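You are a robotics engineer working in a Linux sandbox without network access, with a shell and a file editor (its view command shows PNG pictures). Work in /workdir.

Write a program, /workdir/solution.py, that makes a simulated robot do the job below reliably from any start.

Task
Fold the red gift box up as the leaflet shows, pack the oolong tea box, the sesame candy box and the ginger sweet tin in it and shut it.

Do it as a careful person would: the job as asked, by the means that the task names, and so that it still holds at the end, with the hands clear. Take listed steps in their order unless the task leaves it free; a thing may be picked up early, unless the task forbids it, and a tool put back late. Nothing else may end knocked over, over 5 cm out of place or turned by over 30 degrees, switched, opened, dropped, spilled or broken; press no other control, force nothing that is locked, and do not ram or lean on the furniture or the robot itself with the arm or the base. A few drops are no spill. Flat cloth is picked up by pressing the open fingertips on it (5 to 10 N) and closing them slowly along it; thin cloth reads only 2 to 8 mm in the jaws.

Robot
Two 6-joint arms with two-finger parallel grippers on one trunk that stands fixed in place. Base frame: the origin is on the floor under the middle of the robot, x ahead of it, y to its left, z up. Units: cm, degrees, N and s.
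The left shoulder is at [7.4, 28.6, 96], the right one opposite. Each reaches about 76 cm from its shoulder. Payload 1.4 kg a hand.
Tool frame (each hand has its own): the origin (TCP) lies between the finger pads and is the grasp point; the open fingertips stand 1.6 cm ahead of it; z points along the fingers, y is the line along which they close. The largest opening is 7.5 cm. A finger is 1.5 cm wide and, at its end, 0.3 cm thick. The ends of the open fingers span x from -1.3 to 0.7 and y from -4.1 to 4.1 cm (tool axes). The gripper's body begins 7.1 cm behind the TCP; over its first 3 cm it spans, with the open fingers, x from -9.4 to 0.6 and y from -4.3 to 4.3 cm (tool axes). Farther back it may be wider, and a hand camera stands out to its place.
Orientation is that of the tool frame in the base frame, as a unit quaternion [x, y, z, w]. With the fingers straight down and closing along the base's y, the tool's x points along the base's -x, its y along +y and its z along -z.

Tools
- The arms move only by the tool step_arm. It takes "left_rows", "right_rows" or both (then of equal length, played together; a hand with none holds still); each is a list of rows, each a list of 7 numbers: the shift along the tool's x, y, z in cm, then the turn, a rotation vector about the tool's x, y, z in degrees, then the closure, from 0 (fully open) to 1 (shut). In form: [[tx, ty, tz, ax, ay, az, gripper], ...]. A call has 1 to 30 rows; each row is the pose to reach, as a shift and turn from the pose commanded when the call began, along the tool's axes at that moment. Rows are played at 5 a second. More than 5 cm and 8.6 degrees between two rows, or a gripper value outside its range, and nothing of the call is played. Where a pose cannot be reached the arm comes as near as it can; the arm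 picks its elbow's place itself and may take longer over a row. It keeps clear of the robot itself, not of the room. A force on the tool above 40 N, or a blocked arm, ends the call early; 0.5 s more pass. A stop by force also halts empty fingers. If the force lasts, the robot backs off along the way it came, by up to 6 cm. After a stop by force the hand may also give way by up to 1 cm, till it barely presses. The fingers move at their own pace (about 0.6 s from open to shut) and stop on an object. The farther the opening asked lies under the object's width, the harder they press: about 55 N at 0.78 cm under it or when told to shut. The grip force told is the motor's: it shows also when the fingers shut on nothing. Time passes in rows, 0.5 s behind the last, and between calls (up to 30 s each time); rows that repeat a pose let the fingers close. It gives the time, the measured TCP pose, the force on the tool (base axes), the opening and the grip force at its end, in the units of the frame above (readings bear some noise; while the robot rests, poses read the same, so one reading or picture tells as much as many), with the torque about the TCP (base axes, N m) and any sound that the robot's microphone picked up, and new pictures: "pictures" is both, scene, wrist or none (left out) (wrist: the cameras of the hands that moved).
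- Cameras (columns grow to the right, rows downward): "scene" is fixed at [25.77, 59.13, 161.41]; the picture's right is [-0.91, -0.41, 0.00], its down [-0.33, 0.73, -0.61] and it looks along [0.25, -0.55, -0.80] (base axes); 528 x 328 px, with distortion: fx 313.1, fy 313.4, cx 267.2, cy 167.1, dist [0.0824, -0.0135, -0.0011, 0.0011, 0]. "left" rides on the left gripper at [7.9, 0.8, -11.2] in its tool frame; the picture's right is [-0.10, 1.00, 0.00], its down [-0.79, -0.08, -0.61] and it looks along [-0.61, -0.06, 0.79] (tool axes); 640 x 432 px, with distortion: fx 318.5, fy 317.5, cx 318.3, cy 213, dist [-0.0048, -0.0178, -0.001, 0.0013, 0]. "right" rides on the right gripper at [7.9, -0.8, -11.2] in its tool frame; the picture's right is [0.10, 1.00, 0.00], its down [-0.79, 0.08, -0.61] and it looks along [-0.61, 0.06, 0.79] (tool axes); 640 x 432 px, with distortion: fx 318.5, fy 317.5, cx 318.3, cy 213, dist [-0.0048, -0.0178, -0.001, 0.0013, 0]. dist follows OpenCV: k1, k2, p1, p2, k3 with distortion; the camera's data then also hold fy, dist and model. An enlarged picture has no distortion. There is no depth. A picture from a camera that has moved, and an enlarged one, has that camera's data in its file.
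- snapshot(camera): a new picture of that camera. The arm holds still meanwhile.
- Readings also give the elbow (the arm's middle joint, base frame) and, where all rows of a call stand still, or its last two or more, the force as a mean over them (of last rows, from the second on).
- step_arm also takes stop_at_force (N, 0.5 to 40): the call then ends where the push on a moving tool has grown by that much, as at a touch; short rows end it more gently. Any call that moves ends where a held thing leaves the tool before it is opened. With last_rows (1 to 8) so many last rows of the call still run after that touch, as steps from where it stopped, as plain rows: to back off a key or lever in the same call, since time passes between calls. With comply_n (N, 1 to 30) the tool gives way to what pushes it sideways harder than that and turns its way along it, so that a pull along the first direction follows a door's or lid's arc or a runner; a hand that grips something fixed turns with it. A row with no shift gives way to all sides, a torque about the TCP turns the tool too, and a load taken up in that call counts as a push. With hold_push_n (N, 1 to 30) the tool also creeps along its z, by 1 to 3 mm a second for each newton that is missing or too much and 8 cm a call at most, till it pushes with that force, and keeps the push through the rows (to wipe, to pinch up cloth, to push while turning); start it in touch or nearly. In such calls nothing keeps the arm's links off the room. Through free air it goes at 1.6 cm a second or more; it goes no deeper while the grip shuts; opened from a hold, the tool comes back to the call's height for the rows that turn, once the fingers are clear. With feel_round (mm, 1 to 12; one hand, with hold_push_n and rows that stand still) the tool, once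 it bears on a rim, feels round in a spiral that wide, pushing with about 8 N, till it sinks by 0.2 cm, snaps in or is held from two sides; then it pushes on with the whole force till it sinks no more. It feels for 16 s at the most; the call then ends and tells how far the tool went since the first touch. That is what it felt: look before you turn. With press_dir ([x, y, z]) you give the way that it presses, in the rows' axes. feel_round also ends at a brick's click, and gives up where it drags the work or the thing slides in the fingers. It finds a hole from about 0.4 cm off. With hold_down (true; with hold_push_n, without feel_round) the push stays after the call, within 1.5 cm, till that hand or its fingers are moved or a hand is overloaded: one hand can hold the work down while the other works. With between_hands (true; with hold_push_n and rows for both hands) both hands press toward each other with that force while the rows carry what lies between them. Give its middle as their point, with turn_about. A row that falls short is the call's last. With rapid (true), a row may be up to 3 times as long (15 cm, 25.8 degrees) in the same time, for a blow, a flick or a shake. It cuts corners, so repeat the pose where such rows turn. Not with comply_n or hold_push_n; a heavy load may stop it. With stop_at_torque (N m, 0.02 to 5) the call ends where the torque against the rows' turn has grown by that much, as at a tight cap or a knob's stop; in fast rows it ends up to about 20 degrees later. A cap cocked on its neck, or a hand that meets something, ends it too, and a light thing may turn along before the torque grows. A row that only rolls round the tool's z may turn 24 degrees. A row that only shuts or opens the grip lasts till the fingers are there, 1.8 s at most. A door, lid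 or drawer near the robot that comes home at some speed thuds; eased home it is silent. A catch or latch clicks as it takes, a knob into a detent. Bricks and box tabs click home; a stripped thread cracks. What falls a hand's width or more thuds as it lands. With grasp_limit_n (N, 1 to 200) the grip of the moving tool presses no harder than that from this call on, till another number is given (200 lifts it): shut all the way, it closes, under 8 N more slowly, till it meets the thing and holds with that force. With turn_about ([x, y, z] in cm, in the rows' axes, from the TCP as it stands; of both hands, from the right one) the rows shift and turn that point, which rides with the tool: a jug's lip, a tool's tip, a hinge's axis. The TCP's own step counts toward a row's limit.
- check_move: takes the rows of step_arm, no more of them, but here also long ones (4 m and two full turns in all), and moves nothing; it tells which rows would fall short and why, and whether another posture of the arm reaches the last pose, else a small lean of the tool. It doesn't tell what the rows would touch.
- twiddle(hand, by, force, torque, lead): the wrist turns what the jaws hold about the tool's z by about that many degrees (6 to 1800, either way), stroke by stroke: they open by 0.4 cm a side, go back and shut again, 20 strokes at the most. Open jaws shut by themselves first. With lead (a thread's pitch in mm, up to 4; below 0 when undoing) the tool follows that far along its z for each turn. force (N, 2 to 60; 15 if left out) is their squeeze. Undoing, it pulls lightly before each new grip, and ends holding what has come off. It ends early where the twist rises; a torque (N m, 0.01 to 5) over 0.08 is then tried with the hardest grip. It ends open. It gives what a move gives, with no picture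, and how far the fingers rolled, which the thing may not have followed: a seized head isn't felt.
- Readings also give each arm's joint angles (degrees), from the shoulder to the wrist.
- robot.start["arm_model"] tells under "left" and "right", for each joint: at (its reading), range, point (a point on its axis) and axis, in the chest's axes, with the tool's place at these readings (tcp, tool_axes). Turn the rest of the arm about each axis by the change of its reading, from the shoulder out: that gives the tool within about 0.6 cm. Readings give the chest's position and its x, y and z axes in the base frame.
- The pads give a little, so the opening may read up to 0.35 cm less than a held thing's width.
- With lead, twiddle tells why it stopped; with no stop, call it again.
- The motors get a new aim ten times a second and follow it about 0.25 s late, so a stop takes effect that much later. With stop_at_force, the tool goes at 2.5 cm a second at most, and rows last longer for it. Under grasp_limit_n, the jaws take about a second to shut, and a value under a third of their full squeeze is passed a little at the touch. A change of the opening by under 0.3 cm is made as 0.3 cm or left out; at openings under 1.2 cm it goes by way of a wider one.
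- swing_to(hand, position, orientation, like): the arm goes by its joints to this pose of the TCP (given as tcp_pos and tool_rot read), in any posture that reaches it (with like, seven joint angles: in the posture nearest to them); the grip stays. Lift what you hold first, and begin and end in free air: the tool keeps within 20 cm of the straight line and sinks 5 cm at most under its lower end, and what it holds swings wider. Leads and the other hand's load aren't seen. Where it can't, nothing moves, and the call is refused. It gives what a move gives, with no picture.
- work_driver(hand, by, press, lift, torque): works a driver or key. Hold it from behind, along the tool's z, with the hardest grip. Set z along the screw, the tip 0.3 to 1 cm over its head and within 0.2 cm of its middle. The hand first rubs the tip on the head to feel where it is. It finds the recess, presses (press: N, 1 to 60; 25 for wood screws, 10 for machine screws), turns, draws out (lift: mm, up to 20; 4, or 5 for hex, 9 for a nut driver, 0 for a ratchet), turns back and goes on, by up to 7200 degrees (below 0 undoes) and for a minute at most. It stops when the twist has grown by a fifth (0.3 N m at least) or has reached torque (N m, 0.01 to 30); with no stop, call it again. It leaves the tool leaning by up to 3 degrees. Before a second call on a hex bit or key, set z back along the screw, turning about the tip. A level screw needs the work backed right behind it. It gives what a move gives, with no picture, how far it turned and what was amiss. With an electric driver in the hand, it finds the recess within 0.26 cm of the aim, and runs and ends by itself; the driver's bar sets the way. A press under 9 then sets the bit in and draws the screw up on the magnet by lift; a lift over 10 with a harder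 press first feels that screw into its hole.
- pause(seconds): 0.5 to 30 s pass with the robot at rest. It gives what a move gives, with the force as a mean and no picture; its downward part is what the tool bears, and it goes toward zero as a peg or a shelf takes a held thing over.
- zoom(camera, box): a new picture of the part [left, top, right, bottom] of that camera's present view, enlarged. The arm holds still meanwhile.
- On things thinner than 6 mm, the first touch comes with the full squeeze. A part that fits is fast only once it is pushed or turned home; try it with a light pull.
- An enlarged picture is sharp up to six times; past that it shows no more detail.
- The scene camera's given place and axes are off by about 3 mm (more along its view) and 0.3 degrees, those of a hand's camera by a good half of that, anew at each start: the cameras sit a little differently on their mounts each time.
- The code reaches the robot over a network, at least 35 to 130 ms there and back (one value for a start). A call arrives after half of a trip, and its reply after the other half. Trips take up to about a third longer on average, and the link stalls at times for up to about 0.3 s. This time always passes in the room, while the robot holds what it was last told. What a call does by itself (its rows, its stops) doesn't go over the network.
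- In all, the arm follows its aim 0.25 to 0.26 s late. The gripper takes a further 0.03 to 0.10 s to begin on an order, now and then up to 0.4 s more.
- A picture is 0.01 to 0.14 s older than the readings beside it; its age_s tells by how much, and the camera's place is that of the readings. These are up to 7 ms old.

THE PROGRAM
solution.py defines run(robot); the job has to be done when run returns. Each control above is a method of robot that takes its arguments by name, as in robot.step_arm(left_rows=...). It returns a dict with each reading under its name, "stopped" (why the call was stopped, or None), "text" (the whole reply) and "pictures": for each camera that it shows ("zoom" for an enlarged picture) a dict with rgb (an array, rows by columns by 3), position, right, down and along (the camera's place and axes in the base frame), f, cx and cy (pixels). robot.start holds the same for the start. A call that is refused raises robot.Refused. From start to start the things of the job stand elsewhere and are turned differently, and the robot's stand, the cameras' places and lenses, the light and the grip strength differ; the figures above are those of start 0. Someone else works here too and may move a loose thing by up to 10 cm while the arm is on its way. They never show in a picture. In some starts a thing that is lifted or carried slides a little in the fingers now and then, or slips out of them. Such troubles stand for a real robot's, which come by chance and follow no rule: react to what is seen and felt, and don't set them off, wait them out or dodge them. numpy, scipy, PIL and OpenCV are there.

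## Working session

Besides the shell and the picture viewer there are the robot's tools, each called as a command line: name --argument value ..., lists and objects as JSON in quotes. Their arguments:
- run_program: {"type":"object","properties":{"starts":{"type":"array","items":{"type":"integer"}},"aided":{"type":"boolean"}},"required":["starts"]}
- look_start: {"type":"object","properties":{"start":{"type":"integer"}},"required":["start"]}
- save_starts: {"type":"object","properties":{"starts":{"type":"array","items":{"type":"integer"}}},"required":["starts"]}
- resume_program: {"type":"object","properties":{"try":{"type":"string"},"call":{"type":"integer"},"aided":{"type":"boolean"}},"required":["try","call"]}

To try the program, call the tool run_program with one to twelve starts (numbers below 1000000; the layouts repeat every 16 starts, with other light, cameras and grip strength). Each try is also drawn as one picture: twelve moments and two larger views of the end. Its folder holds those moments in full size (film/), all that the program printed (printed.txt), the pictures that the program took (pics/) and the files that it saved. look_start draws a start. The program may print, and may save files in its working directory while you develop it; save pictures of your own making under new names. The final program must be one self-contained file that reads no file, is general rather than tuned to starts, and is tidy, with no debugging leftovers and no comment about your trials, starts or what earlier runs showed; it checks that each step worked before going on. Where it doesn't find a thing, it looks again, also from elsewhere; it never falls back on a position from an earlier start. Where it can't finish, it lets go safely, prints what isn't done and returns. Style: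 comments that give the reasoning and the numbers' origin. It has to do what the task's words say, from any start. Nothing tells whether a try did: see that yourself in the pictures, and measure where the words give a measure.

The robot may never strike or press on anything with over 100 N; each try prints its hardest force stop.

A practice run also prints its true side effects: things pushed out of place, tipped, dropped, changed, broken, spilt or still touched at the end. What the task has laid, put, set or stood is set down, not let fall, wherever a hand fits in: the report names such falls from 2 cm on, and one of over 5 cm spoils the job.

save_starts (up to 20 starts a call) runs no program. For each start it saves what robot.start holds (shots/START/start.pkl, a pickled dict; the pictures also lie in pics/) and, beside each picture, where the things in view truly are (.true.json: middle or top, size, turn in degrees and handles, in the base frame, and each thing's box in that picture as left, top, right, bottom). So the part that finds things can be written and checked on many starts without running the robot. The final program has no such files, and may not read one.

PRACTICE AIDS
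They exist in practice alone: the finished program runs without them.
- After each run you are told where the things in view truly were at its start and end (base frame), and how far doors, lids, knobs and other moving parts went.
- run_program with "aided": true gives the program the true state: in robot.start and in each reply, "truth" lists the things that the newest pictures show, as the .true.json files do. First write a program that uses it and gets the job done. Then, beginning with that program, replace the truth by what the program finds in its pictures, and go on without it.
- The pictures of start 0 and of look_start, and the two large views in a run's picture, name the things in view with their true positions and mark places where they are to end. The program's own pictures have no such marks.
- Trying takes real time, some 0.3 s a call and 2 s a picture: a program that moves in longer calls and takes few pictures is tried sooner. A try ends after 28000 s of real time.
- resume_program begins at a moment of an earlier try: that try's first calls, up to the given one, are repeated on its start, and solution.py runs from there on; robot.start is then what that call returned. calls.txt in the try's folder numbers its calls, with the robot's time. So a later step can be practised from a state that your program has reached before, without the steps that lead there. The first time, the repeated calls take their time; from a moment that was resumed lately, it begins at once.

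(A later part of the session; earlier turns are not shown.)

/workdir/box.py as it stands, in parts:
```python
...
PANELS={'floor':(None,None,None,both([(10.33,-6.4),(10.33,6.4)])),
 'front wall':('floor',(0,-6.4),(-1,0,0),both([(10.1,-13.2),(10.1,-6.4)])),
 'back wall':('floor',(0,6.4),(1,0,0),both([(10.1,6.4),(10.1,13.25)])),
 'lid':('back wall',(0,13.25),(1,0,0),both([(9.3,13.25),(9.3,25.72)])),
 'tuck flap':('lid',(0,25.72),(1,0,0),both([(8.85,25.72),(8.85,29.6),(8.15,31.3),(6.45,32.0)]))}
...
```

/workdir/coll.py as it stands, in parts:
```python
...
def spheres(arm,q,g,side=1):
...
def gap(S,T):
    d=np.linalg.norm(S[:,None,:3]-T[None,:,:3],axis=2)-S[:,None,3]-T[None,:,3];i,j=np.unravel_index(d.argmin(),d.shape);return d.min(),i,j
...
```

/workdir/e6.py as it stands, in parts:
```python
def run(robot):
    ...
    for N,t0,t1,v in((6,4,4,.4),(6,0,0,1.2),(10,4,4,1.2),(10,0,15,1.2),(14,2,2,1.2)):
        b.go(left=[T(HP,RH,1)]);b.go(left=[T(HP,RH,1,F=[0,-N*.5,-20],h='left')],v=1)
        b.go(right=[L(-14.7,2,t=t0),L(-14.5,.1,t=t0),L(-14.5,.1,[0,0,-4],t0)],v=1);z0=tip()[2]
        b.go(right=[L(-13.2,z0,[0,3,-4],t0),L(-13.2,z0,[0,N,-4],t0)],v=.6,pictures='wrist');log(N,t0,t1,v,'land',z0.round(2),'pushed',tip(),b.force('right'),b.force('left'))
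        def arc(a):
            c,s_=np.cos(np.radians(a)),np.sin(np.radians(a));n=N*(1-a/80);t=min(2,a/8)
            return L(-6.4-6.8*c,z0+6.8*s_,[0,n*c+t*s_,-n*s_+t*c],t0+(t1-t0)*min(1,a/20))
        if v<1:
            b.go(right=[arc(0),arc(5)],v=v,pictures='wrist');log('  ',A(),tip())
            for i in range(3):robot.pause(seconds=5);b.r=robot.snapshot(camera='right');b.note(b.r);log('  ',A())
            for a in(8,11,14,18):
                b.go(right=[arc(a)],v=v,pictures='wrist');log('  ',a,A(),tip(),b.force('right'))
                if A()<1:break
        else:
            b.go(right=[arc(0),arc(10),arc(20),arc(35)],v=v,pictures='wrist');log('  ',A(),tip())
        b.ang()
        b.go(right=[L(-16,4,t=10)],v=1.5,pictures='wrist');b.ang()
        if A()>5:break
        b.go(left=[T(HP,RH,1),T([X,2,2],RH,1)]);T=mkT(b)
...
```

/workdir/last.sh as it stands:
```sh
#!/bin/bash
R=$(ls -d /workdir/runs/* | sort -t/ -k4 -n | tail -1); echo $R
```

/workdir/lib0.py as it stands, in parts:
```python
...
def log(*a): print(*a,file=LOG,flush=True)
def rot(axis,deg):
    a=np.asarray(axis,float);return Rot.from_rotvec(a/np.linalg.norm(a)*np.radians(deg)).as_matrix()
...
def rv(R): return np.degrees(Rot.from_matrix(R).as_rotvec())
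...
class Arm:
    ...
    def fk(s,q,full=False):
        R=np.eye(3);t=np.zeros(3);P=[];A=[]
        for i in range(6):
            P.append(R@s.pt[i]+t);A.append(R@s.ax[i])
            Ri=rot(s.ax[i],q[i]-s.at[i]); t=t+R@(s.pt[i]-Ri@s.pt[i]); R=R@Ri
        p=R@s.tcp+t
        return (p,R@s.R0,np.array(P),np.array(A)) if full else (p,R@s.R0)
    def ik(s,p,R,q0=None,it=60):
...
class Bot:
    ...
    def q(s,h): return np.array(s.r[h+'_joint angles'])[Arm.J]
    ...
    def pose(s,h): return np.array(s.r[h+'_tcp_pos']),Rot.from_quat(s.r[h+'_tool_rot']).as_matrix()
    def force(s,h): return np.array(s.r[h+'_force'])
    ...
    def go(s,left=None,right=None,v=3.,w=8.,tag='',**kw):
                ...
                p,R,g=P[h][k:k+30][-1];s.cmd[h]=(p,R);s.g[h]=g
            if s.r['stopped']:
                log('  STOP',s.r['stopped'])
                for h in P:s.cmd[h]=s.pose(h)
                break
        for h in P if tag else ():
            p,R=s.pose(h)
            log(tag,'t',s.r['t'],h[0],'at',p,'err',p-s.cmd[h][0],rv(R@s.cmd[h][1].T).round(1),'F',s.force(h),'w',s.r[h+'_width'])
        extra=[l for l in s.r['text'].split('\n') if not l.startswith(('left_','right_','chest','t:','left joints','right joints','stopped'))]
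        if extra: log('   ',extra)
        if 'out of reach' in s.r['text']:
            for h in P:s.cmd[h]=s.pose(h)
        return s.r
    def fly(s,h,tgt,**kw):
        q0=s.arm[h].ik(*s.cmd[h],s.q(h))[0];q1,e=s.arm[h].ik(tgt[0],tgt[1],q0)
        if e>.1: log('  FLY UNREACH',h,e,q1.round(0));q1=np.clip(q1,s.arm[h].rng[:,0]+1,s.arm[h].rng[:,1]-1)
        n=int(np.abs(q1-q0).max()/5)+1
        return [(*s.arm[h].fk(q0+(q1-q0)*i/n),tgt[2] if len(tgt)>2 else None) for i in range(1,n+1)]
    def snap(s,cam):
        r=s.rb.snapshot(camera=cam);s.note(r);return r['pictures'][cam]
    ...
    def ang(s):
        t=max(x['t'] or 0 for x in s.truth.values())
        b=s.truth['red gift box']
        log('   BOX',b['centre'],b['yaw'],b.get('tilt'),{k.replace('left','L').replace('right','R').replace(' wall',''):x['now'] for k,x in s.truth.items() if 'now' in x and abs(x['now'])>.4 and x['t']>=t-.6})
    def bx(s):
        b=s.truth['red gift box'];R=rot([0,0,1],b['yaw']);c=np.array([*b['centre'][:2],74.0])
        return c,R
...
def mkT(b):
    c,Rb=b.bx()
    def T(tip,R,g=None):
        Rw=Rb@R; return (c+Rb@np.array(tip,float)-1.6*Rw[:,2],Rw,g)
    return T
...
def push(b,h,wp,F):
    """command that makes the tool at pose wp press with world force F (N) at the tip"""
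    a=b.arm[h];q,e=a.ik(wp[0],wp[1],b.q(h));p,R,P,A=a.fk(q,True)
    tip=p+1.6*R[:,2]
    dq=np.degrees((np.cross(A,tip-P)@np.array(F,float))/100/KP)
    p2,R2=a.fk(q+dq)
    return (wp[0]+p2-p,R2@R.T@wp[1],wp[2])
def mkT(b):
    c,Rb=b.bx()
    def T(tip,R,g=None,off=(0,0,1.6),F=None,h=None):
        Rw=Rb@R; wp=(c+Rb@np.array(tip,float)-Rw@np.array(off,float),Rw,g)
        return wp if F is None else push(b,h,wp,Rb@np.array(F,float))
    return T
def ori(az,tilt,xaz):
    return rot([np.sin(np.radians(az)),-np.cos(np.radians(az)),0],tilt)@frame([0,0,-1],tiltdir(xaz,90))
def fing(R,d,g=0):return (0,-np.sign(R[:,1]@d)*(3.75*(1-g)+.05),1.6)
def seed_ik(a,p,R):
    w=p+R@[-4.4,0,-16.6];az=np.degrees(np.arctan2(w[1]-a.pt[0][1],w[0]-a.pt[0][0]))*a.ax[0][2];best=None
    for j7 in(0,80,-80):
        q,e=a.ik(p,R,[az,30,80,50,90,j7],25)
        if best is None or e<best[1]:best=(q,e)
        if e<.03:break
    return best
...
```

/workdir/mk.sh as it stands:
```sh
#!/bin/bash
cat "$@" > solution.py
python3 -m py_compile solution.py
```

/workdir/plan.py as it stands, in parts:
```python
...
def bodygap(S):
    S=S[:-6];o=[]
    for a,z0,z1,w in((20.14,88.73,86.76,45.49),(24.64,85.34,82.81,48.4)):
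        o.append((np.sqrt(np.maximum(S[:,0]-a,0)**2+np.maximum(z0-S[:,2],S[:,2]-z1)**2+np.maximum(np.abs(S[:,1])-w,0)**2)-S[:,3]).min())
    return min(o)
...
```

```bash
cd /workdir && cat > fake.py <<'EOF'
"""kinematics-only dry run of solution.py: python3 fake.py START"""
import sys,os,json,runpy,pickle,copy
from plan import *
class Refused(Exception):pass
class Fake:
    Refused=Refused
    def __init__(s,n):
        s.start=pickle.load(open(f'/workdir/shots/{n}/start.pkl','rb'));T={}
        for c in('scene','left','right'):
            for t in json.load(open(f'/workdir/shots/{n}/pics/000_{c}.true.json')):T[t['name']]=t
        for k in PANELS:
            if k!='floor':T.setdefault('red gift box '+k,{'name':'red gift box '+k});T['red gift box '+k]['now']=float(os.environ.get('NOW',20))
        s.start['truth']=list(T.values());s.r=dict(s.start);s.cmd={};s.q={};s.g={};s.n=0
        for h in ARM:s.cmd[h]=(np.array(s.r[h+'_tcp_pos']),Rot.from_quat(s.r[h+'_tool_rot']).as_matrix());s.q[h]=np.array(s.r[h+'_joint angles'])[Arm.J];s.g[h]=0
    def step_arm(s,left_rows=None,right_rows=None,**kw):
        rows={h:x for h,x in(('left',left_rows),('right',right_rows)) if x};c0=dict(s.cmd);w=[99,99];s.n+=1
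        for i in range(len(list(rows.values())[0])):
            for h in rows:
                r=np.array(rows[h][i]);p,R=c0[h];new=(p+R@r[:3],R@Rot.from_rotvec(np.radians(r[3:6])).as_matrix())
                if np.linalg.norm(new[0]-s.cmd[h][0])>5 or np.linalg.norm(rv(new[1].T@s.cmd[h][1]))>8.6:print('ROW TOO LONG',s.n)
                s.cmd[h]=new;s.g[h]=r[6];s.q[h]=ARM[h].ik(*new,s.q[h])[0]
            S={h:spheres(ARM[h],s.q[h],s.g[h],SIDE[h]) for h in ARM}
            w=[min(w[0],gap(S['left'],S['right'])[0]),min([w[1]]+[bodygap(S[h]) for h in rows])]
        if w[0]<1 or w[1]<.7:
            f=sys._getframe(1)
            while f.f_code.co_name=='go':f=f.f_back
            print('call',s.n,'line',f.f_lineno,list(rows),'arms %.1f body %.1f'%tuple(w))
        s.r=dict(s.r,t=s.r['t']+1,text='',stopped=None)
        for h in ARM:s.r.update({h+'_tcp_pos':list(s.cmd[h][0]),h+'_tool_rot':list(Rot.from_matrix(s.cmd[h][1]).as_quat()),h+'_joint angles':list(np.insert(s.q[h],2,0)),h+'_width':7.5*(1-s.g[h])})
        return s.r
    def pause(s,seconds):return s.r
    def snapshot(s,camera):return {'pictures':s.start['pictures'],'truth':s.start['truth']}
    def zoom(s,camera,box):return {'pictures':{'zoom':s.start['pictures'][camera]},'truth':s.start['truth']}
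os.makedirs('/tmp/fk',exist_ok=True);os.chdir('/tmp/fk')
runpy.run_path('/workdir/solution.py')['run'](Fake(int(sys.argv[1])))
print(''.join(l[:150].rstrip()+'\n' for l in open('log.txt') if 'UNREACH' in l)[:1500],'dry run ok')
EOF
sed -i "s/b.r=robot.snapshot(camera='right');b.note(b.r);/b.snap('right');/; s/arc(0),arc(5)\]/arc(0),arc(9)]/; s/for a in(8,11,14,18)/for a in(12,15,18,22)/" e6.py; ./mk.sh lib0.py e6.py; python3 fake.py 15
```

```text
Traceback (most recent call last):
  File "/workdir/fake.py", line 35, in <module>
    runpy.run_path('/workdir/solution.py')['run'](Fake(int(sys.argv[1])))
                                                  ~~~~^^^^^^^^^^^^^^^^^^
  File "/workdir/fake.py", line 10, in __init__
    for t in json.load(open(f'/workdir/shots/{n}/pics/000_{c}.true.json')):T[t['name']]=t
                                                                             ~^^^^^^^^
TypeError: string indices must be integers, not 'str'
```

run_program --starts '[15]' --aided true

```text
start 15: the program ran to its end; ended at 92 s after 45 calls; force stops 0; side effects: none; picture: runs/022_start15/film.png
truly, at the start (base frame, cm): red gift box middle [48.7, 10.7, 74.1], turned 4.0 degrees; oolong tea box middle [50.7, -26.3, 75.5], turned 30.0 degrees; red gift box inside top [48.7, 11.1, 74.3], turned 4.0 degrees; sesame candy box middle [46.9, -19.7, 75.3], turned 30.0 degrees; ginger sweet tin middle [43.0, -12.9, 75.3], turned 30.0 degrees; red gift box left wall top middle [31.3, 9.5, 74.1], turned to 0.0 degrees (shut 90.0, open 0.0); red gift box left outer wall middle [35.0, 9.7, 74.1], turned to 0.0 degrees (shut 90.0, open 0.0); red gift box left inner wall middle [27.6, 9.2, 74.1], turned to 0.0 degrees (shut 90.0, open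 0.0); red gift box left back ear middle [35.2, 19.4, 74.1], turned to 0.0 degrees (shut 90.0, open 0.0); red gift box left front ear middle [36.6, 0.1, 74.1], turned to -0.0 degrees (shut 90.0, open 0.0); red gift box left lid wing middle [35.6, 29.3, 74.1], turned to 0.0 degrees (shut 90.0, open 0.0); red gift box back wall middle [48.0, 20.5, 74.1], turned to -0.0 degrees (shut 90.0, open 0.0); red gift box front wall middle [49.4, 1.0, 74.1], turned to 0.0 degrees (shut 90.0, open 0.0); red gift box lid middle [47.3, 30.1, 74.1], turned to 0.0 degrees (shut 90.0, open 0.0); red gift box right outer wall middle [62.4, 11.7, 74.1], turned to 0.0 degrees (shut 90.0, open 0.0); red gift box right back ear middle [60.9, 21.3, 74.1], turned to 0.0 degrees (shut 90.0, open 0.0)
truly, at the end (base frame, cm): red gift box middle [48.7, 10.5, 74.2], turned 4.0 degrees; oolong tea box middle [50.7, -26.3, 75.5], turned 30.0 degrees; red gift box inside top [48.7, 10.9, 74.3], turned 4.0 degrees; sesame candy box middle [46.9, -19.7, 75.3], turned 30.0 degrees; ginger sweet tin middle [43.0, -12.9, 75.3], turned 30.0 degrees; red gift box left outer wall middle [35.0, 9.5, 74.2], turned to 0.0 degrees (shut 90.0, open 0.0); red gift box left front ear middle [36.6, -0.1, 74.2], turned to 0.0 degrees (shut 90.0, open 0.0); red gift box left back ear middle [35.2, 19.2, 74.2], turned to 0.0 degrees (shut 90.0, open 0.0); red gift box front wall middle [49.5, 0.8, 74.2], turned to 1.2 degrees (shut 90.0, open 0.0); red gift box back wall middle [48.0, 20.3, 74.2], turned to -0.0 degrees (shut 90.0, open 0.0); red gift box left wall top middle [31.3, 9.2, 74.2], turned to -0.0 degrees (shut 90.0, open 0.0); red gift box left inner wall middle [27.6, 8.9, 74.2], turned to -0.0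 degrees (shut 90.0, open 0.0); red gift box left lid wing middle [35.5, 29.1, 74.2], turned to 0.0 degrees (shut 90.0, open 0.0); red gift box lid middle [47.2, 29.9, 74.1], turned to 0.0 degrees (shut 90.0, open 0.0); gift tray middle [46.9, -19.7, 74.7], turned 30.0 degrees; red gift box right front ear middle [62.3, 1.9, 74.2], turned to 0.0 degrees (shut 90.0, open 0.0)
truly, parts that move: red gift box left wall top turns from 90 (shut) to 0 (open) degrees: 0 at the start, 0 to 0 on the way, -0 at the end; red gift box left outer wall turns from 90 (shut) to 0 (open) degrees: 0 at the start, 0 to 0 on the way, 0 at the end; red gift box left inner wall turns from 90 (shut) to 0 (open) degrees: 0 at the start, 0 to 0 on the way, -0 at the end; red gift box left back ear turns from 90 (shut) to 0 (open) degrees: 0 at the start, 0 to 0 on the way, 0 at the end; red gift box left front ear turns from 90 (shut) to 0 (open) degrees: -0 at the start, -0 to -0 on the way, 0 at the end; red gift box left lid wing turns from 90 (shut) to 0 (open) degrees: 0 at the start, 0 to 0 on the way, 0 at the end; red gift box back wall turns from 90 (shut) to 0 (open) degrees: -0 at the start, -0 to -0 on the way, -0 at the end; red gift box front wall turns from 90 (shut) to 0 (open) degrees: 0 at the start, 0 to 6.3 on the way, 1.2 at the end
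```

```bash
cd /workdir && R=$(./last.sh); cat $R/log.txt | cut -c1-200
```

```text
6 4 4 0.4 land 0.14 pushed [ -7.1  -13.39   0.2 ] [ 1.  -4.3  4.9] [-0.5  3.1 19.2]
   2.0 [ -7.1  -12.63   0.55]
   2.2
   2.9
   3.0
   12 4.3 [ -7.12 -12.61   0.8 ] [-2. -6. -2.]
   15 6.3 [ -7.12 -12.61   1.07] [-0.8 -3.1 -1.5]
   18 0.0 [ -6.78 -10.1    2.41] [-4.  -3.2  0.6]
   BOX [48.7, 10.7, 74.1] 4.0 0 {}
   BOX [48.7, 10.7, 74.1] 4.0 0 {}
6 0 0 1.2 land 0.22 pushed [ -6.85 -12.62   0.24] [-3.2 -7.   4.7] [ 0.   2.5 19.2]
   0.0 [-6.52 -9.64  4.05]
   BOX [48.7, 10.7, 74.1] 4.0 0 {}
   BOX [48.7, 10.7, 74.1] 4.0 0 {}
10 4 4 1.2 land 0.17 pushed [ -7.08 -12.51   0.26] [ 5.2 -5.   4.7] [-1.4  5.5 19.3]
   0.0 [-6.74 -8.8   3.52]
   BOX [48.7, 10.7, 74.1] 4.0 0 {}
   BOX [48.7, 10.7, 74.1] 4.0 0 {}
10 0 15 1.2 land 0.24 pushed [ -6.93 -12.42   0.27] [ 5.2 -4.7  5.3] [-0.1  4.1 18.3]
   0.0 [-7.21 -9.24  2.95]
   BOX [48.7, 10.6, 74.1] 4.0 0 {}
   BOX [48.7, 10.6, 74.1] 4.0 0 {}
14 2 2 1.2 land 0.15 pushed [ -7.26 -12.34   0.24] [  0.7 -12.5   4.3] [-2.8  7.5 19.7]
   1.2 [-7.02 -9.64  2.79]
   BOX [48.7, 10.6, 74.1] 4.0 0 {'front': 1.2}
   BOX [48.7, 10.6, 74.1] 4.0 0 {'front': 1.2}
```

```bash
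cd /workdir && python3 - <<'EOF'
import json
d=json.load(open('shots/15/pics/000_scene.true.json'));print(type(d),list(d)[:5])
s=open('fake.py').read()
s=s.replace("for t in json.load(open(f'/workdir/shots/{n}/pics/000_{c}.true.json')):T[t['name']]=t","J=json.load(open(f'/workdir/shots/{n}/pics/000_{c}.true.json'))\n            for t in (J['things'] if isinstance(J,dict) else J):T[t['name']]=t")
open('fake.py','w').write(s)
EOF
cat > e8.py <<'EOF'
def run(robot):
    b=Bot(robot);T=mkT(b)
    RH=ori(280,35,180);X=-7;HP=[X,2,.4]
    A=lambda:b.truth['front wall']['now']
    b.go(left=b.fly('left',T([X,6,8],RH,1)),right=b.fly('right',T([X,-15,7],ori(90,0,180),0)))
    b.go(left=[T(HP,RH,1)]);b.go(left=[T(HP,RH,1,F=[0,-3,-20],h='left')],v=1)
    for mode,t,N,roll in(('in',4,8,0),('in',-4,8,0),('in',-12,8,0),('in',0,8,12),('in',0,8,-12),('out',20,8,0),('out',32,8,0),('flat',0,8,0),('flat',10,8,0),('back',50,8,0)):
        xa={'in':180,'out':180,'flat':90,'back':270}[mode];g=0 if mode=='in' else 1
        RL=rot([0,1,0],roll)@ori(90,t,xa)
        off=fing(RL,[0,1,0],0) if mode=='in' else (0,0,1.6)
        e={'in':0,'out':-.3,'flat':-.6,'back':-.6}[mode]
        L=lambda y,z,F=None:T([X,y+e,z],RL,g,off,F,'right')
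        def tip():
            p,R=b.pose('right');c,Rb=b.bx();return Rb.T@(p+R@off-c)
        if seed_ik(b.arm['right'],*L(-13,0)[:2])[1]>.1:log(mode,t,'unreachable');continue
        b.go(right=b.fly('right',L(-15,4)))
        b.go(right=[L(-14.7,2),L(-14.5,.1),L(-14.5,.1,[0,0,-4])],v=1);z0=tip()[2]
        b.go(right=[L(-13,z0,[0,4,-4]),L(-12.7,z0,[0,N,-4])],v=.6);y0=tip()[1];out=[]
        def arc(a):
            c,s_=np.cos(np.radians(a)),np.sin(np.radians(a));t=min(2,a/8)
            return L(y0-e+6.8-6.8*c,z0+6.8*s_,[0,N*c+t*s_,-N*s_+t*c])
        for a in range(2,26,2):
            b.go(right=[arc(a)],v=.3,pictures='wrist');out.append((A(),round(float(tip()[2]-z0),2)))
            if tip()[1]>y0+1.6:break
        log(mode,t,N,roll,'z0',z0.round(2),'y0',y0.round(2),out)
        b.go(right=[L(-16,4)],v=1.5,pictures='wrist')
        if A()>4:b.ang();break
    b.ang()
EOF
./mk.sh lib0.py e8.py; NOW=0 python3 fake.py 15; cat /tmp/fk/log.txt | cut -c1-60
```

```text
<class 'dict'> ['time_s', 'things']
call 7 line 175 ['right'] arms -1.4 body 8.3
call 8 line 178 ['right'] arms -0.1 body 8.9
call 12 line 175 ['right'] arms -0.5 body 6.3
ROW TOO LONG 13
ROW TOO LONG 13
ROW TOO LONG 14
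ROW TOO LONG 42
ROW TOO LONG 70
ROW TOO LONG 89
ROW TOO LONG 106
  UNREACH  right 7 [42.17  8.74 74.5 ] e 0.16 [43. 87. 14. 73. 87. 39.]
  UNREACH  right 0 [40.71  9.35 75.93] e 4.43 [45. 94.  2. 84. 87. 41.]
  UNREACH  right 4 [39.57 -3.69 63.73] e 0.64 [ 37. 107.   2.  86.  94.  32.]
  UNREACH  right 0 [33.97 -7.39 57.9 ] e 1.69 [ 38. 118.   2.  88.  97.  34.]
  UNREACH  right 0 [33.82 -6.99 57.02] e 1.25 [ 39. 118.   2.  87.  97.  35.]
  UNREACH  right 0 [31.46 -4.28 56.94] e 1.08 [ 42. 118.   2.  88.  93.  42.]
  UNREACH  right 0 [33.4  -6.62 57.12] e 1.08 [ 37. 118.   2.  88.  92.  37.]
  UNREACH  right 0 [33.39 -6.61 57.13] e 1.09 [ 37. 118.   2.  88.  92.  37.]
  UNREACH  right 0 [33.38 -6.6  57.13] e 1.1 [ 37. 118.   2.  88.  92.  37.]
  UNREACH  right 0 [33.37 -6.57 57.14] e 1.11 [ 37. 118.   2.  88.  92.  37.]
  UNREACH  right 0 [33.34 -6.55 57.14] e 1.11 [ 37. 118.   2.  88.  92.  37.]
  UNREACH  right 0 [33.32 -6.51 57.14] e 1.12 [ 37. 118.   2.  88.  92.  37.]
  UNREACH  right 0 [33.29 -6.47 57.15] e 1.12 [ 37. 118.   2.  88.  92.  37.]
  UNREACH  right 0 [33.25 -6.42 57.14] e 1.11 [ 37. 118.   2.  88.  92.  37.]
  UNREACH  right 0 [33.23 -6.39 57.14] e 1.12 [ 37. 118.   2.  88.  92.  37.]
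  UNREACH  right 0 [33.2  -6.36 57.14] e 1.11 [ 38. 118.   2.  88.  92.  37.]
  UNREACH  right 0 [33.17 -6.33 57.14] e 1.11 [ 38. 118.   2.  88.  92.  37.]
  UNREACH  right 0 [33.47 -6.21 58.38] e 2.19 [ 38. 118.   2.  88.  92.  37.]
  UNREACH  right 4 [39.5  -5.02 63.13] e 0.7 [ 33. 109.   2.  87.  89.  29.]
  UNREACH  right 0 [36.07 -8.74  dry run ok
    ['']
    ['']
    ['']
    ['']
    ['']
    ['']
    ['']
in 4 8 0 z0 -1.11 y0 -7.71 [(0.0, 1.13)]
    ['']
    ['']
    ['']
    ['']
  UNREACH  right 7 [42.17  8.74 74.5 ] e 0.16 [43. 87. 14. 7
    ['']
in -4 8 0 z0 -1.15 y0 -7.32 [(0.0, 0.56)]
  UNREACH  right 0 [40.71  9.35 75.93] e 4.43 [45. 94.  2. 8
    ['']
in -12 unreachable
in 0 unreachable
  UNREACH  right 4 [39.57 -3.69 63.73] e 0.64 [ 37. 107.   2
    ['']
  UNREACH  right 0 [33.97 -7.39 57.9 ] e 1.69 [ 38. 118.   2
    ['']
  UNREACH  right 0 [33.82 -6.99 57.02] e 1.25 [ 39. 118.   2
    ['']
  UNREACH  right 0 [31.46 -4.28 56.94] e 1.08 [ 42. 118.   2
    ['']
  UNREACH  right 0 [33.4  -6.62 57.12] e 1.08 [ 37. 118.   2
    ['']
  UNREACH  right 0 [33.39 -6.61 57.13] e 1.09 [ 37. 118.   2
    ['']
  UNREACH  right 0 [33.38 -6.6  57.13] e 1.1 [ 37. 118.   2.
    ['']
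  UNREACH  right 0 [33.37 -6.57 57.14] e 1.11 [ 37. 118.   2
    ['']
  UNREACH  right 0 [33.34 -6.55 57.14] e 1.11 [ 37. 118.   2
    ['']
  UNREACH  right 0 [33.32 -6.51 57.14] e 1.12 [ 37. 118.   2
    ['']
  UNREACH  right 0 [33.29 -6.47 57.15] e 1.12 [ 37. 118.   2
    ['']
  UNREACH  right 0 [33.25 -6.42 57.14] e 1.11 [ 37. 118.   2
    ['']
  UNREACH  right 0 [33.23 -6.39 57.14] e 1.12 [ 37. 118.   2
    ['']
  UNREACH  right 0 [33.2  -6.36 57.14] e 1.11 [ 38. 118.   2
    ['']
  UNREACH  right 0 [33.17 -6.33 57.14] e 1.11 [ 38. 118.   2
    ['']
in 0 8 -12 z0 -17.07 y0 -17.92 [(0.0, -0.17), (0.0, -0.17), 
  UNREACH  right 0 [33.47 -6.21 58.38] e 2.19 [ 38. 118.   2
    ['']
  UNREACH  right 4 [39.5  -5.02 63.13] e 0.7 [ 33. 109.   2.
    ['']
  UNREACH  right 0 [36.07 -8.74 59.59] e 1.66 [ 24. 118.   2
    ['']
  UNREACH  right 0 [36.04 -8.58 58.5 ] e 1.53 [ 25. 118.   2
    ['']
  UNREACH  right 0 [34.07 -5.   59.16] e 1.02 [ 29. 118.   2
    ['']
  UNREACH  right 0 [34.66 -5.46 59.36] e 1.04 [ 27. 118.   2
    ['']
  UNREACH  right 0 [34.65 -5.45 59.37] e 1.06 [ 27. 118.   2
    ['']
  UNREACH  right 0 [34.64 -5.43 59.38] e 1.07 [ 27. 118.   2
    ['']
  UNREACH  right 0 [34.62 -5.41 59.38] e 1.08 [ 27. 118.   2
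    ['']
  UNREACH  right 0 [34.6  -5.38 59.39] e 1.07 [ 27. 118.   2
    ['']
  UNREACH  right 0 [34.57 -5.34 59.4 ] e 1.08 [ 27. 118.   2
    ['']
  UNREACH  right 0 [34.54 -5.3  59.41] e 1.09 [ 28. 118.   2
    ['']
  UNREACH  right 0 [34.51 -5.25 59.41] e 1.1 [ 28. 118.   2.
    ['']
  UNREACH  right 0 [34.48 -5.24 59.4 ] e 1.09 [ 28. 118.   2
    ['']
  UNREACH  right 0 [34.45 -5.23 59.39] e 1.1 [ 28. 118.   2.
    ['']
  UNREACH  right 0 [34.42 -5.22 59.38] e 1.1 [ 28. 118.   2.
    ['']
out 20 8 0 z0 -16.8 y0 -14.46 [(0.0, 0.84), (0.0, 0.84), (0.
  UNREACH  right 0 [34.72 -5.43 60.64] e 2.2 [ 28. 118.   2.
    ['']
  UNREACH  right 4 [41.59 -6.95 63.89] e 0.92 [ 22. 110.   2
    ['']
  UNREACH  right 0 [37.16 -8.13 61.13] e 1.69 [ 20. 118.   2
    ['']
  UNREACH  right 0 [37.09 -8.06 59.88] e 1.67 [ 21. 118.   2
    ['']
  UNREACH  right 0 [35.35 -4.52 60.79] e 1.17 [ 25. 118.   2
    ['']
  UNREACH  right 0 [35.7  -4.48 61.1 ] e 1.19 [ 24. 118.   2
    ['']
  UNREACH  right 0 [35.69 -4.47 61.11] e 1.19 [ 24. 118.   2
    ['']
  UNREACH  right 0 [35.68 -4.45 61.12] e 1.19 [ 24. 118.   2
    ['']
  UNREACH  right 0 [35.66 -4.43 61.12] e 1.2 [ 24. 118.   2.
    ['']
  UNREACH  right 0 [35.63 -4.41 61.13] e 1.18 [ 24. 118.   2
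    ['']
  UNREACH  right 0 [35.61 -4.37 61.14] e 1.18 [ 24. 118.   2
    ['']
  UNREACH  right 0 [35.58 -4.32 61.15] e 1.19 [ 24. 118.   2
    ['']
  UNREACH  right 0 [35.55 -4.28 61.16] e 1.19 [ 24. 118.   2
    ['']
  UNREACH  right 0 [35.51 -4.28 61.14] e 1.17 [ 24. 118.   2
    ['']
  UNREACH  right 0 [35.47 -4.27 61.11] e 1.18 [ 25. 118.   2
    ['']
  UNREACH  right 0 [35.44 -4.26 61.09] e 1.18 [ 25. 118.   2
    ['']
out 32 8 0 z0 -15.28 y0 -13.73 [(0.0, 1.2), (0.0, 1.2), (0.0
  UNREACH  right 0 [35.69 -4.56 62.3 ] e 2.22 [ 24. 118.   2
    ['']
  UNREACH  right 5 [41.48 -5.95 65.6 ] e 0.67 [ 22. 109.   2
    ['']
  UNREACH  right 0 [39.67 -7.04 55.72] e 1.6 [ 29. 118.   2.
    ['']
  UNREACH  right 0 [39.76 -6.51 54.62] e 1.67 [ 29. 118.   2
    ['']
  UNREACH  right 0 [37.22 -2.5  55.19] e 1.2 [ 33. 118.   2.
    ['']
  UNREACH  right 0 [36.83 -1.94 55.29] e 1.2 [ 34. 118.   2.
    ['']
  UNREACH  right 0 [36.83 -1.93 55.3 ] e 1.21 [ 34. 118.   2
    ['']
  UNREACH  right 0 [36.81 -1.91 55.31] e 1.21 [ 34. 118.   2
    ['']
  UNREACH  right 0 [36.78 -1.89 55.32] e 1.2 [ 34. 118.   2.
    ['']
  UNREACH  right 0 [36.76 -1.85 55.33] e 1.2 [ 34. 118.   2.
    ['']
  UNREACH  right 0 [36.73 -1.81 55.35] e 1.2 [ 34. 118.   2.
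    ['']
  UNREACH  right 0 [36.69 -1.77 55.36] e 1.19 [ 34. 118.   2
    ['']
  UNREACH  right 0 [36.64 -1.71 55.37] e 1.19 [ 34. 118.   2
    ['']
  UNREACH  right 0 [36.62 -1.69 55.36] e 1.2 [ 34. 118.   2.
    ['']
  UNREACH  right 0 [36.59 -1.67 55.36] e 1.2 [ 34. 118.   2.
    ['']
  UNREACH  right 0 [36.56 -1.65 55.36] e 1.19 [ 34. 118.   2
    ['']
flat 0 8 0 z0 -20.75 y0 -12.71 [(0.0, 0.59), (0.0, 0.59), (0
  UNREACH  right 0 [36.66 -2.03 56.61] e 2.01 [ 34. 118.   2
    ['']
  UNREACH  right 4 [44.66 -5.24 60.94] e 0.72 [ 27. 110.   2
    ['']
  UNREACH  right 0 [40.13 -6.89 56.76] e 1.61 [ 24. 118.   2
    ['']
  UNREACH  right 0 [40.19 -6.52 55.55] e 1.77 [ 25. 118.   2
    ['']
  UNREACH  right 0 [38.13 -2.39 56.1 ] e 1.28 [ 30. 118.   2
    ['']
  UNREACH  right 0 [37.59 -1.5  56.25] e 1.29 [ 31. 118.   2
    ['']
  UNREACH  right 0 [37.57 -1.49 56.26] e 1.27 [ 31. 118.   2
    ['']
  UNREACH  right 0 [37.56 -1.48 56.27] e 1.27 [ 31. 118.   2
    ['']
  UNREACH  right 0 [37.54 -1.45 56.28] e 1.27 [ 31. 118.   2
    ['']
  UNREACH  right 0 [37.51 -1.42 56.29] e 1.28 [ 31. 118.   2
    ['']
  UNREACH  right 0 [37.47 -1.38 56.3 ] e 1.26 [ 31. 118.   2
    ['']
  UNREACH  right 0 [37.44 -1.33 56.31] e 1.26 [ 31. 118.   2
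    ['']
  UNREACH  right 0 [37.39 -1.29 56.31] e 1.25 [ 31. 118.   2
    ['']
  UNREACH  right 0 [37.36 -1.28 56.3 ] e 1.25 [ 31. 118.   2
    ['']
  UNREACH  right 0 [37.33 -1.26 56.29] e 1.25 [ 31. 118.   2
    ['']
  UNREACH  right 0 [37.3  -1.25 56.28] e 1.25 [ 31. 118.   2
    ['']
flat 10 8 0 z0 -19.8 y0 -12.43 [(0.0, 0.63), (0.0, 0.63), (0
  UNREACH  right 0 [37.38 -1.68 57.52] e 2.07 [ 31. 118.   2
    ['']
  UNREACH  right 7 [42.85 -5.05 61.99] e 0.42 [ 22. 111.   2
    ['']
  UNREACH  right 0 [40.17 -7.87 59.43] e 1.74 [ 18. 118.   2
    ['']
  UNREACH  right 0 [40.17 -7.61 58.05] e 2.22 [ 19. 118.   2
    ['']
  UNREACH  right 0 [37.2  -4.33 59.48] e 1.37 [ 24. 118.   2
    ['']
  UNREACH  right 0 [36.9  -3.94 59.82] e 1.38 [ 24. 118.   2
    ['']
  UNREACH  right 0 [36.9  -3.93 59.83] e 1.38 [ 24. 118.   2
    ['']
  UNREACH  right 0 [36.89 -3.92 59.84] e 1.38 [ 24. 118.   2
    ['']
  UNREACH  right 0 [36.88 -3.9  59.85] e 1.39 [ 24. 118.   2
    ['']
  UNREACH  right 0 [36.85 -3.87 59.87] e 1.39 [ 24. 118.   2
    ['']
  UNREACH  right 0 [36.81 -3.84 59.88] e 1.36 [ 24. 118.   2
    ['']
  UNREACH  right 0 [36.78 -3.79 59.89] e 1.37 [ 24. 118.   2
    ['']
  UNREACH  right 0 [36.74 -3.75 59.9 ] e 1.37 [ 24. 118.   2
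    ['']
  UNREACH  right 0 [36.72 -3.74 59.88] e 1.37 [ 25. 118.   2
    ['']
  UNREACH  right 0 [36.69 -3.73 59.86] e 1.35 [ 25. 118.   2
    ['']
  UNREACH  right 0 [36.66 -3.72 59.83] e 1.35 [ 25. 118.   2
    ['']
back 50 8 0 z0 -16.79 y0 -13.27 [(0.0, 1.76), (0.0, 1.76), (
  UNREACH  right 0 [36.85 -4.1  61.11] e 2.3 [ 24. 118.   2.
    ['']
   BOX [48.7, 10.7, 74.1] 4.0 0 {}
```

```bash
cd /workdir && python3 - <<'EOF'
s=open('lib0.py').read()
s=s.replace("    a=b.arm[h];q,e=a.ik(wp[0],wp[1],b.q(h));p,R,P,A=a.fk(q,True)\n","    if hasattr(b.rb,'dry'):return wp\n    a=b.arm[h];q,e=a.ik(wp[0],wp[1],b.q(h));p,R,P,A=a.fk(q,True)\n")
s=s.replace("if not l.startswith(","if l and not l.startswith(")
s+='''
BASE={'left':np.array([6,30.]),'right':np.array([6,-30.])}
def natural(h,xy):
    d=xy-BASE[h];az=np.degrees(np.arctan2(d[1],d[0]));return ori(az,np.clip((np.linalg.norm(d)-36)*1.4,0,35),az+180)
def r2(deg):return rot([0,0,1],deg)[:2,:2]
def drag(b,goal,edge=20,N=6,mu=.45):
    G=np.array([(x,y) for x in np.arange(-22,22.1,2) for y in np.arange(-11,30,2) if (abs(y)<4.5 and not 8<abs(x)<11) or (abs(x)<8.5) or (abs(x)<14.5 and (8<abs(y)<12 or 18<y<22))])
    for it in range(8):
        b.snap('scene');c,Rb=b.bx();p0=np.array([*c[:2],b.truth['red gift box']['yaw']]);d=np.array(goal)-p0;log('drag',p0)
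        if np.abs(d[:2]).max()<.8 and abs(d[2])<2.5:return
        for f in(1,.7,.5,.35,.2):
            path=[p0+d*f*t for t in np.linspace(0,1,max(2,int(max(abs(d[2])*f/5,np.hypot(*d[:2])*f/2))+1))]
            W=np.array([G@r2(p[2]).T+p[:2] for p in path])
            r={h:np.linalg.norm(W-BASE[h],axis=2).max(0) for h in BASE};ok=W[...,0].min(0)>max(28,edge+2)
            sep=(W[:,:,None,1]-W[:,None,:,1]).min(0)
            cost=np.maximum(r['left']-42,0)[:,None]+np.maximum(r['right']-42,0)[None]+np.maximum(26-sep,0)+.02*np.abs(G).sum(1)[:,None]+.02*np.abs(G).sum(1)[None]
            cost[~((ok&(r['left']<55))[:,None]&(ok&(r['right']<57))[None]&(sep>17))]=1e9
            i,j=np.unravel_index(cost.argmin(),cost.shape)
            if cost[i,j]<1e8:break
        else:log('no stroke');return
        T={'left':W[:,i],'right':W[:,j]};log('  f',f,G[i],G[j])
        def wp(h,xy,z,F=None):
            R=natural(h,xy);w=(np.array([*xy,74.3+z])-1.6*R[:,2],R,1)
            return w if F is None else push(b,h,w,F)
        b.go(**{h:b.fly(h,wp(h,T[h][0],4)) for h in T})
        b.go(**{h:[wp(h,T[h][0],.2),wp(h,T[h][0],.2,[0,0,-N])] for h in T},v=1.5)
        def F(h,k):
            v=T[h][k]-T[h][k-1];return [*(v/max(np.linalg.norm(v),.3)*mu*N),-N]
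        b.go(**{h:[wp(h,T[h][k],.2,F(h,k)) for k in range(1,len(path))] for h in T},v=4)
        log('  lag',[(b.pose(h)[0]+1.6*b.pose(h)[1][:,2])[:2]-T[h][-1] for h in T],[b.force(h) for h in T])
        b.go(**{h:[wp(h,T[h][-1],.2,[0,0,-N/2]),wp(h,T[h][-1],1),wp(h,T[h][-1],8)] for h in T},v=3)
'''
open('lib0.py','w').write(s)
s=open('fake.py').read().replace("    Refused=Refused\n","    Refused=Refused;dry=True\n").replace("[:1500]","[:600]")
open('fake.py','w').write(s)
s=open('e8.py').read().replace("b=Bot(robot);T=mkT(b)","b=Bot(robot);drag(b,(40,4,0));T=mkT(b)").replace("X=-7;","X=-4;")
open('e8.py','w').write(s)
EOF
./mk.sh lib0.py e8.py; NOW=0 python3 fake.py 0 | tail -8 | cut -c1-150
```

```text
  UNREACH  right 0 [43.25 -1.05 75.11] e 0.16 [37. 87. 14. 87. 99. 43.]
  UNREACH  right 0 [43.26 -1.03 75.35] e 0.18 [37. 87. 14. 87. 99. 43.]
  UNREACH  right 0 [43.26 -1.01 75.59] e 0.2 [37. 86. 14. 88. 99. 43.]
  UNREACH  right 0 [43.3  -0.97 75.67] e 0.11 [37. 86. 14. 87. 99. 43.]
  UNREACH  right 0 [43.33 -0.92 75.89] e 0.12 [37. 86. 14. 87. 99. 43.]
  UNREACH  right 0 [43.36 -0.85 76.12] e 0.14 [37. 86. 14. 88. 99. 43.]
  UNREACH  right 0 [43.39 -0.79 76.34] e 0.16 [37. 86. 14. 88. 99. 43.]
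  UNREACH  right 0 [43.41 dry run ok
```

run_program --starts '[0]' --aided true

```text
start 0: the program ran to its end; ended at 192 s after 172 calls; force stops 0; side effects: gift box is still touched; picture: runs/023_start0/film.png
truly, at the start (base frame, cm): red gift box middle [48.0, 7.3, 74.1], turned -5.0 degrees; oolong tea box middle [54.4, -26.2, 75.5], turned 125.0 degrees; red gift box inside top [48.1, 7.7, 74.3], turned -5.0 degrees; sesame candy box middle [48.2, -30.6, 75.3], turned 125.0 degrees; ginger sweet tin middle [41.9, -35.1, 75.3], turned 125.0 degrees; red gift box left inner wall middle [27.0, 9.4, 74.1], turned to 0.0 degrees (shut 90.0, open 0.0); red gift box left wall top middle [30.6, 9.0, 74.1], turned to 0.0 degrees (shut 90.0, open 0.0); red gift box left outer wall middle [34.4, 8.7, 74.1], turned to 0.0 degrees (shut 90.0, open 0.0); red gift box left front ear middle [34.3, -1.1, 74.1], turned to -0.0 degrees (shut 90.0, open 0.0); red gift box left back ear middle [36.2, 18.2, 74.1], turned to 0.0 degrees (shut 90.0, open 0.0); red gift box front wall middle [47.1, -2.4, 74.1], turned to 0.0 degrees (shut 90.0, open 0.0); red gift box left lid wing middle [38.2, 27.9, 74.1], turned to 0.0 degrees (shut 90.0, open 0.0); red gift box back wall middle [49.0, 17.1, 74.1], turned to -0.0 degrees (shut 90.0, open 0.0); gift tray middle [48.2, -30.6, 74.7], turned 125.0 degrees; red gift box lid middle [49.9, 26.7, 74.1], turned to 0.0 degrees (shut 90.0, open 0.0); red gift box right front ear middle [59.9, -3.5, 74.1], turned to -0.0 degrees (shut 90.0, open 0.0)
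truly, at the end (base frame, cm): red gift box middle [46.6, 6.3, 74.1], turned -5.0 degrees; oolong tea box middle [54.4, -26.2, 75.5], turned 125.0 degrees; red gift box inside top [46.6, 6.7, 74.3], turned -5.0 degrees; sesame candy box middle [48.2, -30.6, 75.3], turned 125.0 degrees; ginger sweet tin middle [41.9, -35.1, 75.3], turned 125.0 degrees; red gift box back wall middle [47.4, 16.1, 74.1], turned to -0.0 degrees (shut 90.0, open 0.0); red gift box front wall middle [45.8, -3.4, 74.2], turned to 0.0 degrees (shut 90.0, open 0.0); red gift box left outer wall middle [32.9, 7.5, 74.2], turned to 0.0 degrees (shut 90.0, open 0.0); red gift box left back ear middle [34.5, 17.0, 74.2], turned to 0.0 degrees (shut 90.0, open 0.0); red gift box left front ear middle [32.9, -2.2, 74.2], turned to 0.0 degrees (shut 90.0, open 0.0); red gift box left wall top middle [29.1, 7.8, 74.2], turned to 0.0 degrees (shut 90.0, open 0.0); red gift box lid middle [48.2, 25.7, 74.1], turned to 0.0 degrees (shut 90.0, open 0.0); red gift box left inner wall middle [25.5, 8.1, 74.2], turned to -0.0 degrees (shut 90.0, open 0.0); red gift box left lid wing middle [36.5, 26.8, 74.2], turned to 0.0 degrees (shut 90.0, open 0.0); red gift box right back ear middle [60.2, 14.9, 74.2], turned to 0.0 degrees (shut 90.0, open 0.0); red gift box right outer wall middle [60.3, 5.2, 74.2], turned to 0.0 degrees (shut 90.0, open 0.0)
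truly, parts that move: red gift box left inner wall turns from 90 (shut) to 0 (open) degrees: 0 at the start, 0 to 0 on the way, -0 at the end; red gift box left wall top turns from 90 (shut) to 0 (open) degrees: 0 at the start, 0 to 0 on the way, 0 at the end; red gift box left outer wall turns from 90 (shut) to 0 (open) degrees: 0 at the start, 0 to 0 on the way, 0 at the end; red gift box left front ear turns from 90 (shut) to 0 (open) degrees: -0 at the start, -0 to -0 on the way, 0 at the end; red gift box left back ear turns from 90 (shut) to 0 (open) degrees: 0 at the start, 0 to 0 on the way, 0 at the end; red gift box front wall turns from 90 (shut) to 0 (open) degrees: 0 at the start, -0.1 to 0 on the way, 0 at the end; red gift box left lid wing turns from 90 (shut) to 0 (open) degrees: 0 at the start, 0 to 0 on the way, 0 at the end; red gift box back wall turns from 90 (shut) to 0 (open) degrees: -0 at the start, -0 to -0 on the way, -0 at the end
```

```bash
cd /workdir && R=$(./last.sh); cat $R/log.txt | cut -c1-220 | head -40
```

```text
drag [48.   7.3 -5. ]
  f 1 [-2. 17.] [-10. -11.]
  lag [array([-0.08, -0.02]), array([-0.06,  0.01])] [array([ 2.7, -0.5, -1.8]), array([ 2.1,  2.4, -1.6])]
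drag [47.7  7.1 -5. ]
  f 1 [-2. 17.] [-10. -11.]
  lag [array([0.02, 0.08]), array([-0.06, -0.14])] [array([ 2.8, -1.4, -1.9]), array([ 2.9,  2.2, -1.6])]
drag [47.5  7.  -5. ]
  f 1 [-2. 17.] [-10. -11.]
  lag [array([-0.04,  0.07]), array([-0.  ,  0.01])] [array([ 2.8, -0.2, -1.2]), array([ 1.4,  1.5, -0.6])]
drag [47.4  6.9 -5. ]
  f 1 [-2. 17.] [ -8. -11.]
  lag [array([0.  , 0.15]), array([ 0.19, -0.12])] [array([ 3.1, -1.1, -1.5]), array([ 2.8,  1.3, -1.2])]
drag [47.2  6.9 -5. ]
  f 1 [-2. 17.] [ -8. -11.]
  lag [array([0.11, 0.15]), array([-0.02, -0.08])] [array([ 3.5, -0.8, -0.8]), array([ 2.7,  2.1, -1.5])]
drag [47.   6.7 -5. ]
  f 1 [-2. 17.] [ -8. -11.]
  lag [array([0.05, 0.19]), array([0.09, 0.03])] [array([ 0.6, -1.5, -0.8]), array([ 2. ,  2.4, -0.8])]
drag [46.8  6.6 -5. ]
  f 1 [-2. 17.] [ -8. -11.]
  lag [array([ 0.01, -0.03]), array([ 0.02, -0.03])] [array([ 4. , -1. , -0.9]), array([ 3. ,  3.3, -2.7])]
drag [46.7  6.5 -5. ]
  f 1 [-2. 17.] [ -8. -11.]
  lag [array([0.03, 0.11]), array([0.05, 0.09])] [array([ 3.7, -0.7, -1.4]), array([ 3.6,  2.6, -1.1])]
in 4 8 0 z0 0.38 y0 -12.78 [(0.0, 0.18), (0.0, 0.22), (0.0, 0.25), (0.0, 0.51), (0.0, 0.81), (0.0, 0.96), (0.0, 1.18), (0.0, 1.39), (0.0, 1.64), (0.0, 1.99), (0.0, 2.09), (0.0, 2.37)]
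in -4 8 0 z0 0.9 y0 -12.84 [(0.0, 0.24), (0.0, 0.27), (0.0, 0.42), (0.0, 0.51), (0.0, 0.83), (0.0, 1.02), (0.0, 1.34), (0.0, 1.48), (0.0, 1.65), (0.0, 1.88), (0.0, 2.26), (0.0, 2.49)]
in -12 8 0 z0 1.89 y0 -12.89 [(0.0, 0.27), (0.0, 0.29), (0.0, 0.58), (0.0, 1.04), (0.0, 1.12), (0.0, 1.32), (0.0, 1.61), (-0.0, 2.01), (-0.0, 2.31), (-0.0, 2.52), (-0.0, 2.79), (-0.0, 2.97)]
in 0 8 12 z0 0.46 y0 -12.77 [(0.0, 0.27), (-0.0, 0.54), (-0.0, 0.75), (-0.0, 0.8), (-0.0, 0.86), (-0.0, 1.42), (0.0, 1.68), (0.0, 2.16), (0.0, 2.17), (0.0, 2.19), (0.0, 2.35), (0.0, 2.28)]
in 0 8 -12 z0 0.75 y0 -12.75 [(0.0, 0.31), (0.0, 0.4), (0.0, 0.44), (0.0, 0.63), (0.0, 0.85), (0.0, 1.07), (0.0, 1.26), (0.0, 1.51), (0.0, 1.75), (0.0, 1.96), (0.0, 2.14), (0.0, 2.46)]
out 20 8 0 z0 0.48 y0 -12.96 [(0.0, 0.38), (0.0, 0.38), (0.0, 0.4), (0.0, 0.61), (0.0, 0.83), (0.0, 1.03), (0.0, 1.35), (0.0, 1.46), (0.0, 1.72), (0.0, 1.96), (0.0, 2.16), (0.0, 2.41)]
out 32 8 0 z0 0.45 y0 -12.91 [(0.0, 0.31), (0.0, 0.35), (0.0, 0.39), (0.0, 0.64), (0.0, 0.97), (0.0, 1.07), (0.0, 1.38), (0.0, 1.55), (0.0, 1.81), (0.0, 2.0), (0.0, 2.27), (0.0, 2.51)]
flat 0 unreachable
flat 10 unreachable
back 50 8 0 z0 0.88 y0 -13.29 [(0.0, 0.15), (0.0, 0.21), (0.0, 0.54), (0.0, 0.67), (0.0, 0.86), (0.0, 1.16), (0.0, 1.34), (0.0, 1.55), (0.0, 1.76), (0.0, 2.09), (0.0, 2.3), (0.0, 2.45)]
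   BOX [46.6, 6.3, 74.1] -5.0 0 {}
```

```bash
cd /workdir && sed -i "s/if hasattr(b.rb,'dry'):/if type(b.rb).__name__=='Fake':/" lib0.py && sed -i "s/out.append((A(),round(float(tip()\[2\]-z0),2)))/out.append(A())/" e8.py && ./mk.sh lib0.py e8.py
```

```text
(no output)
```

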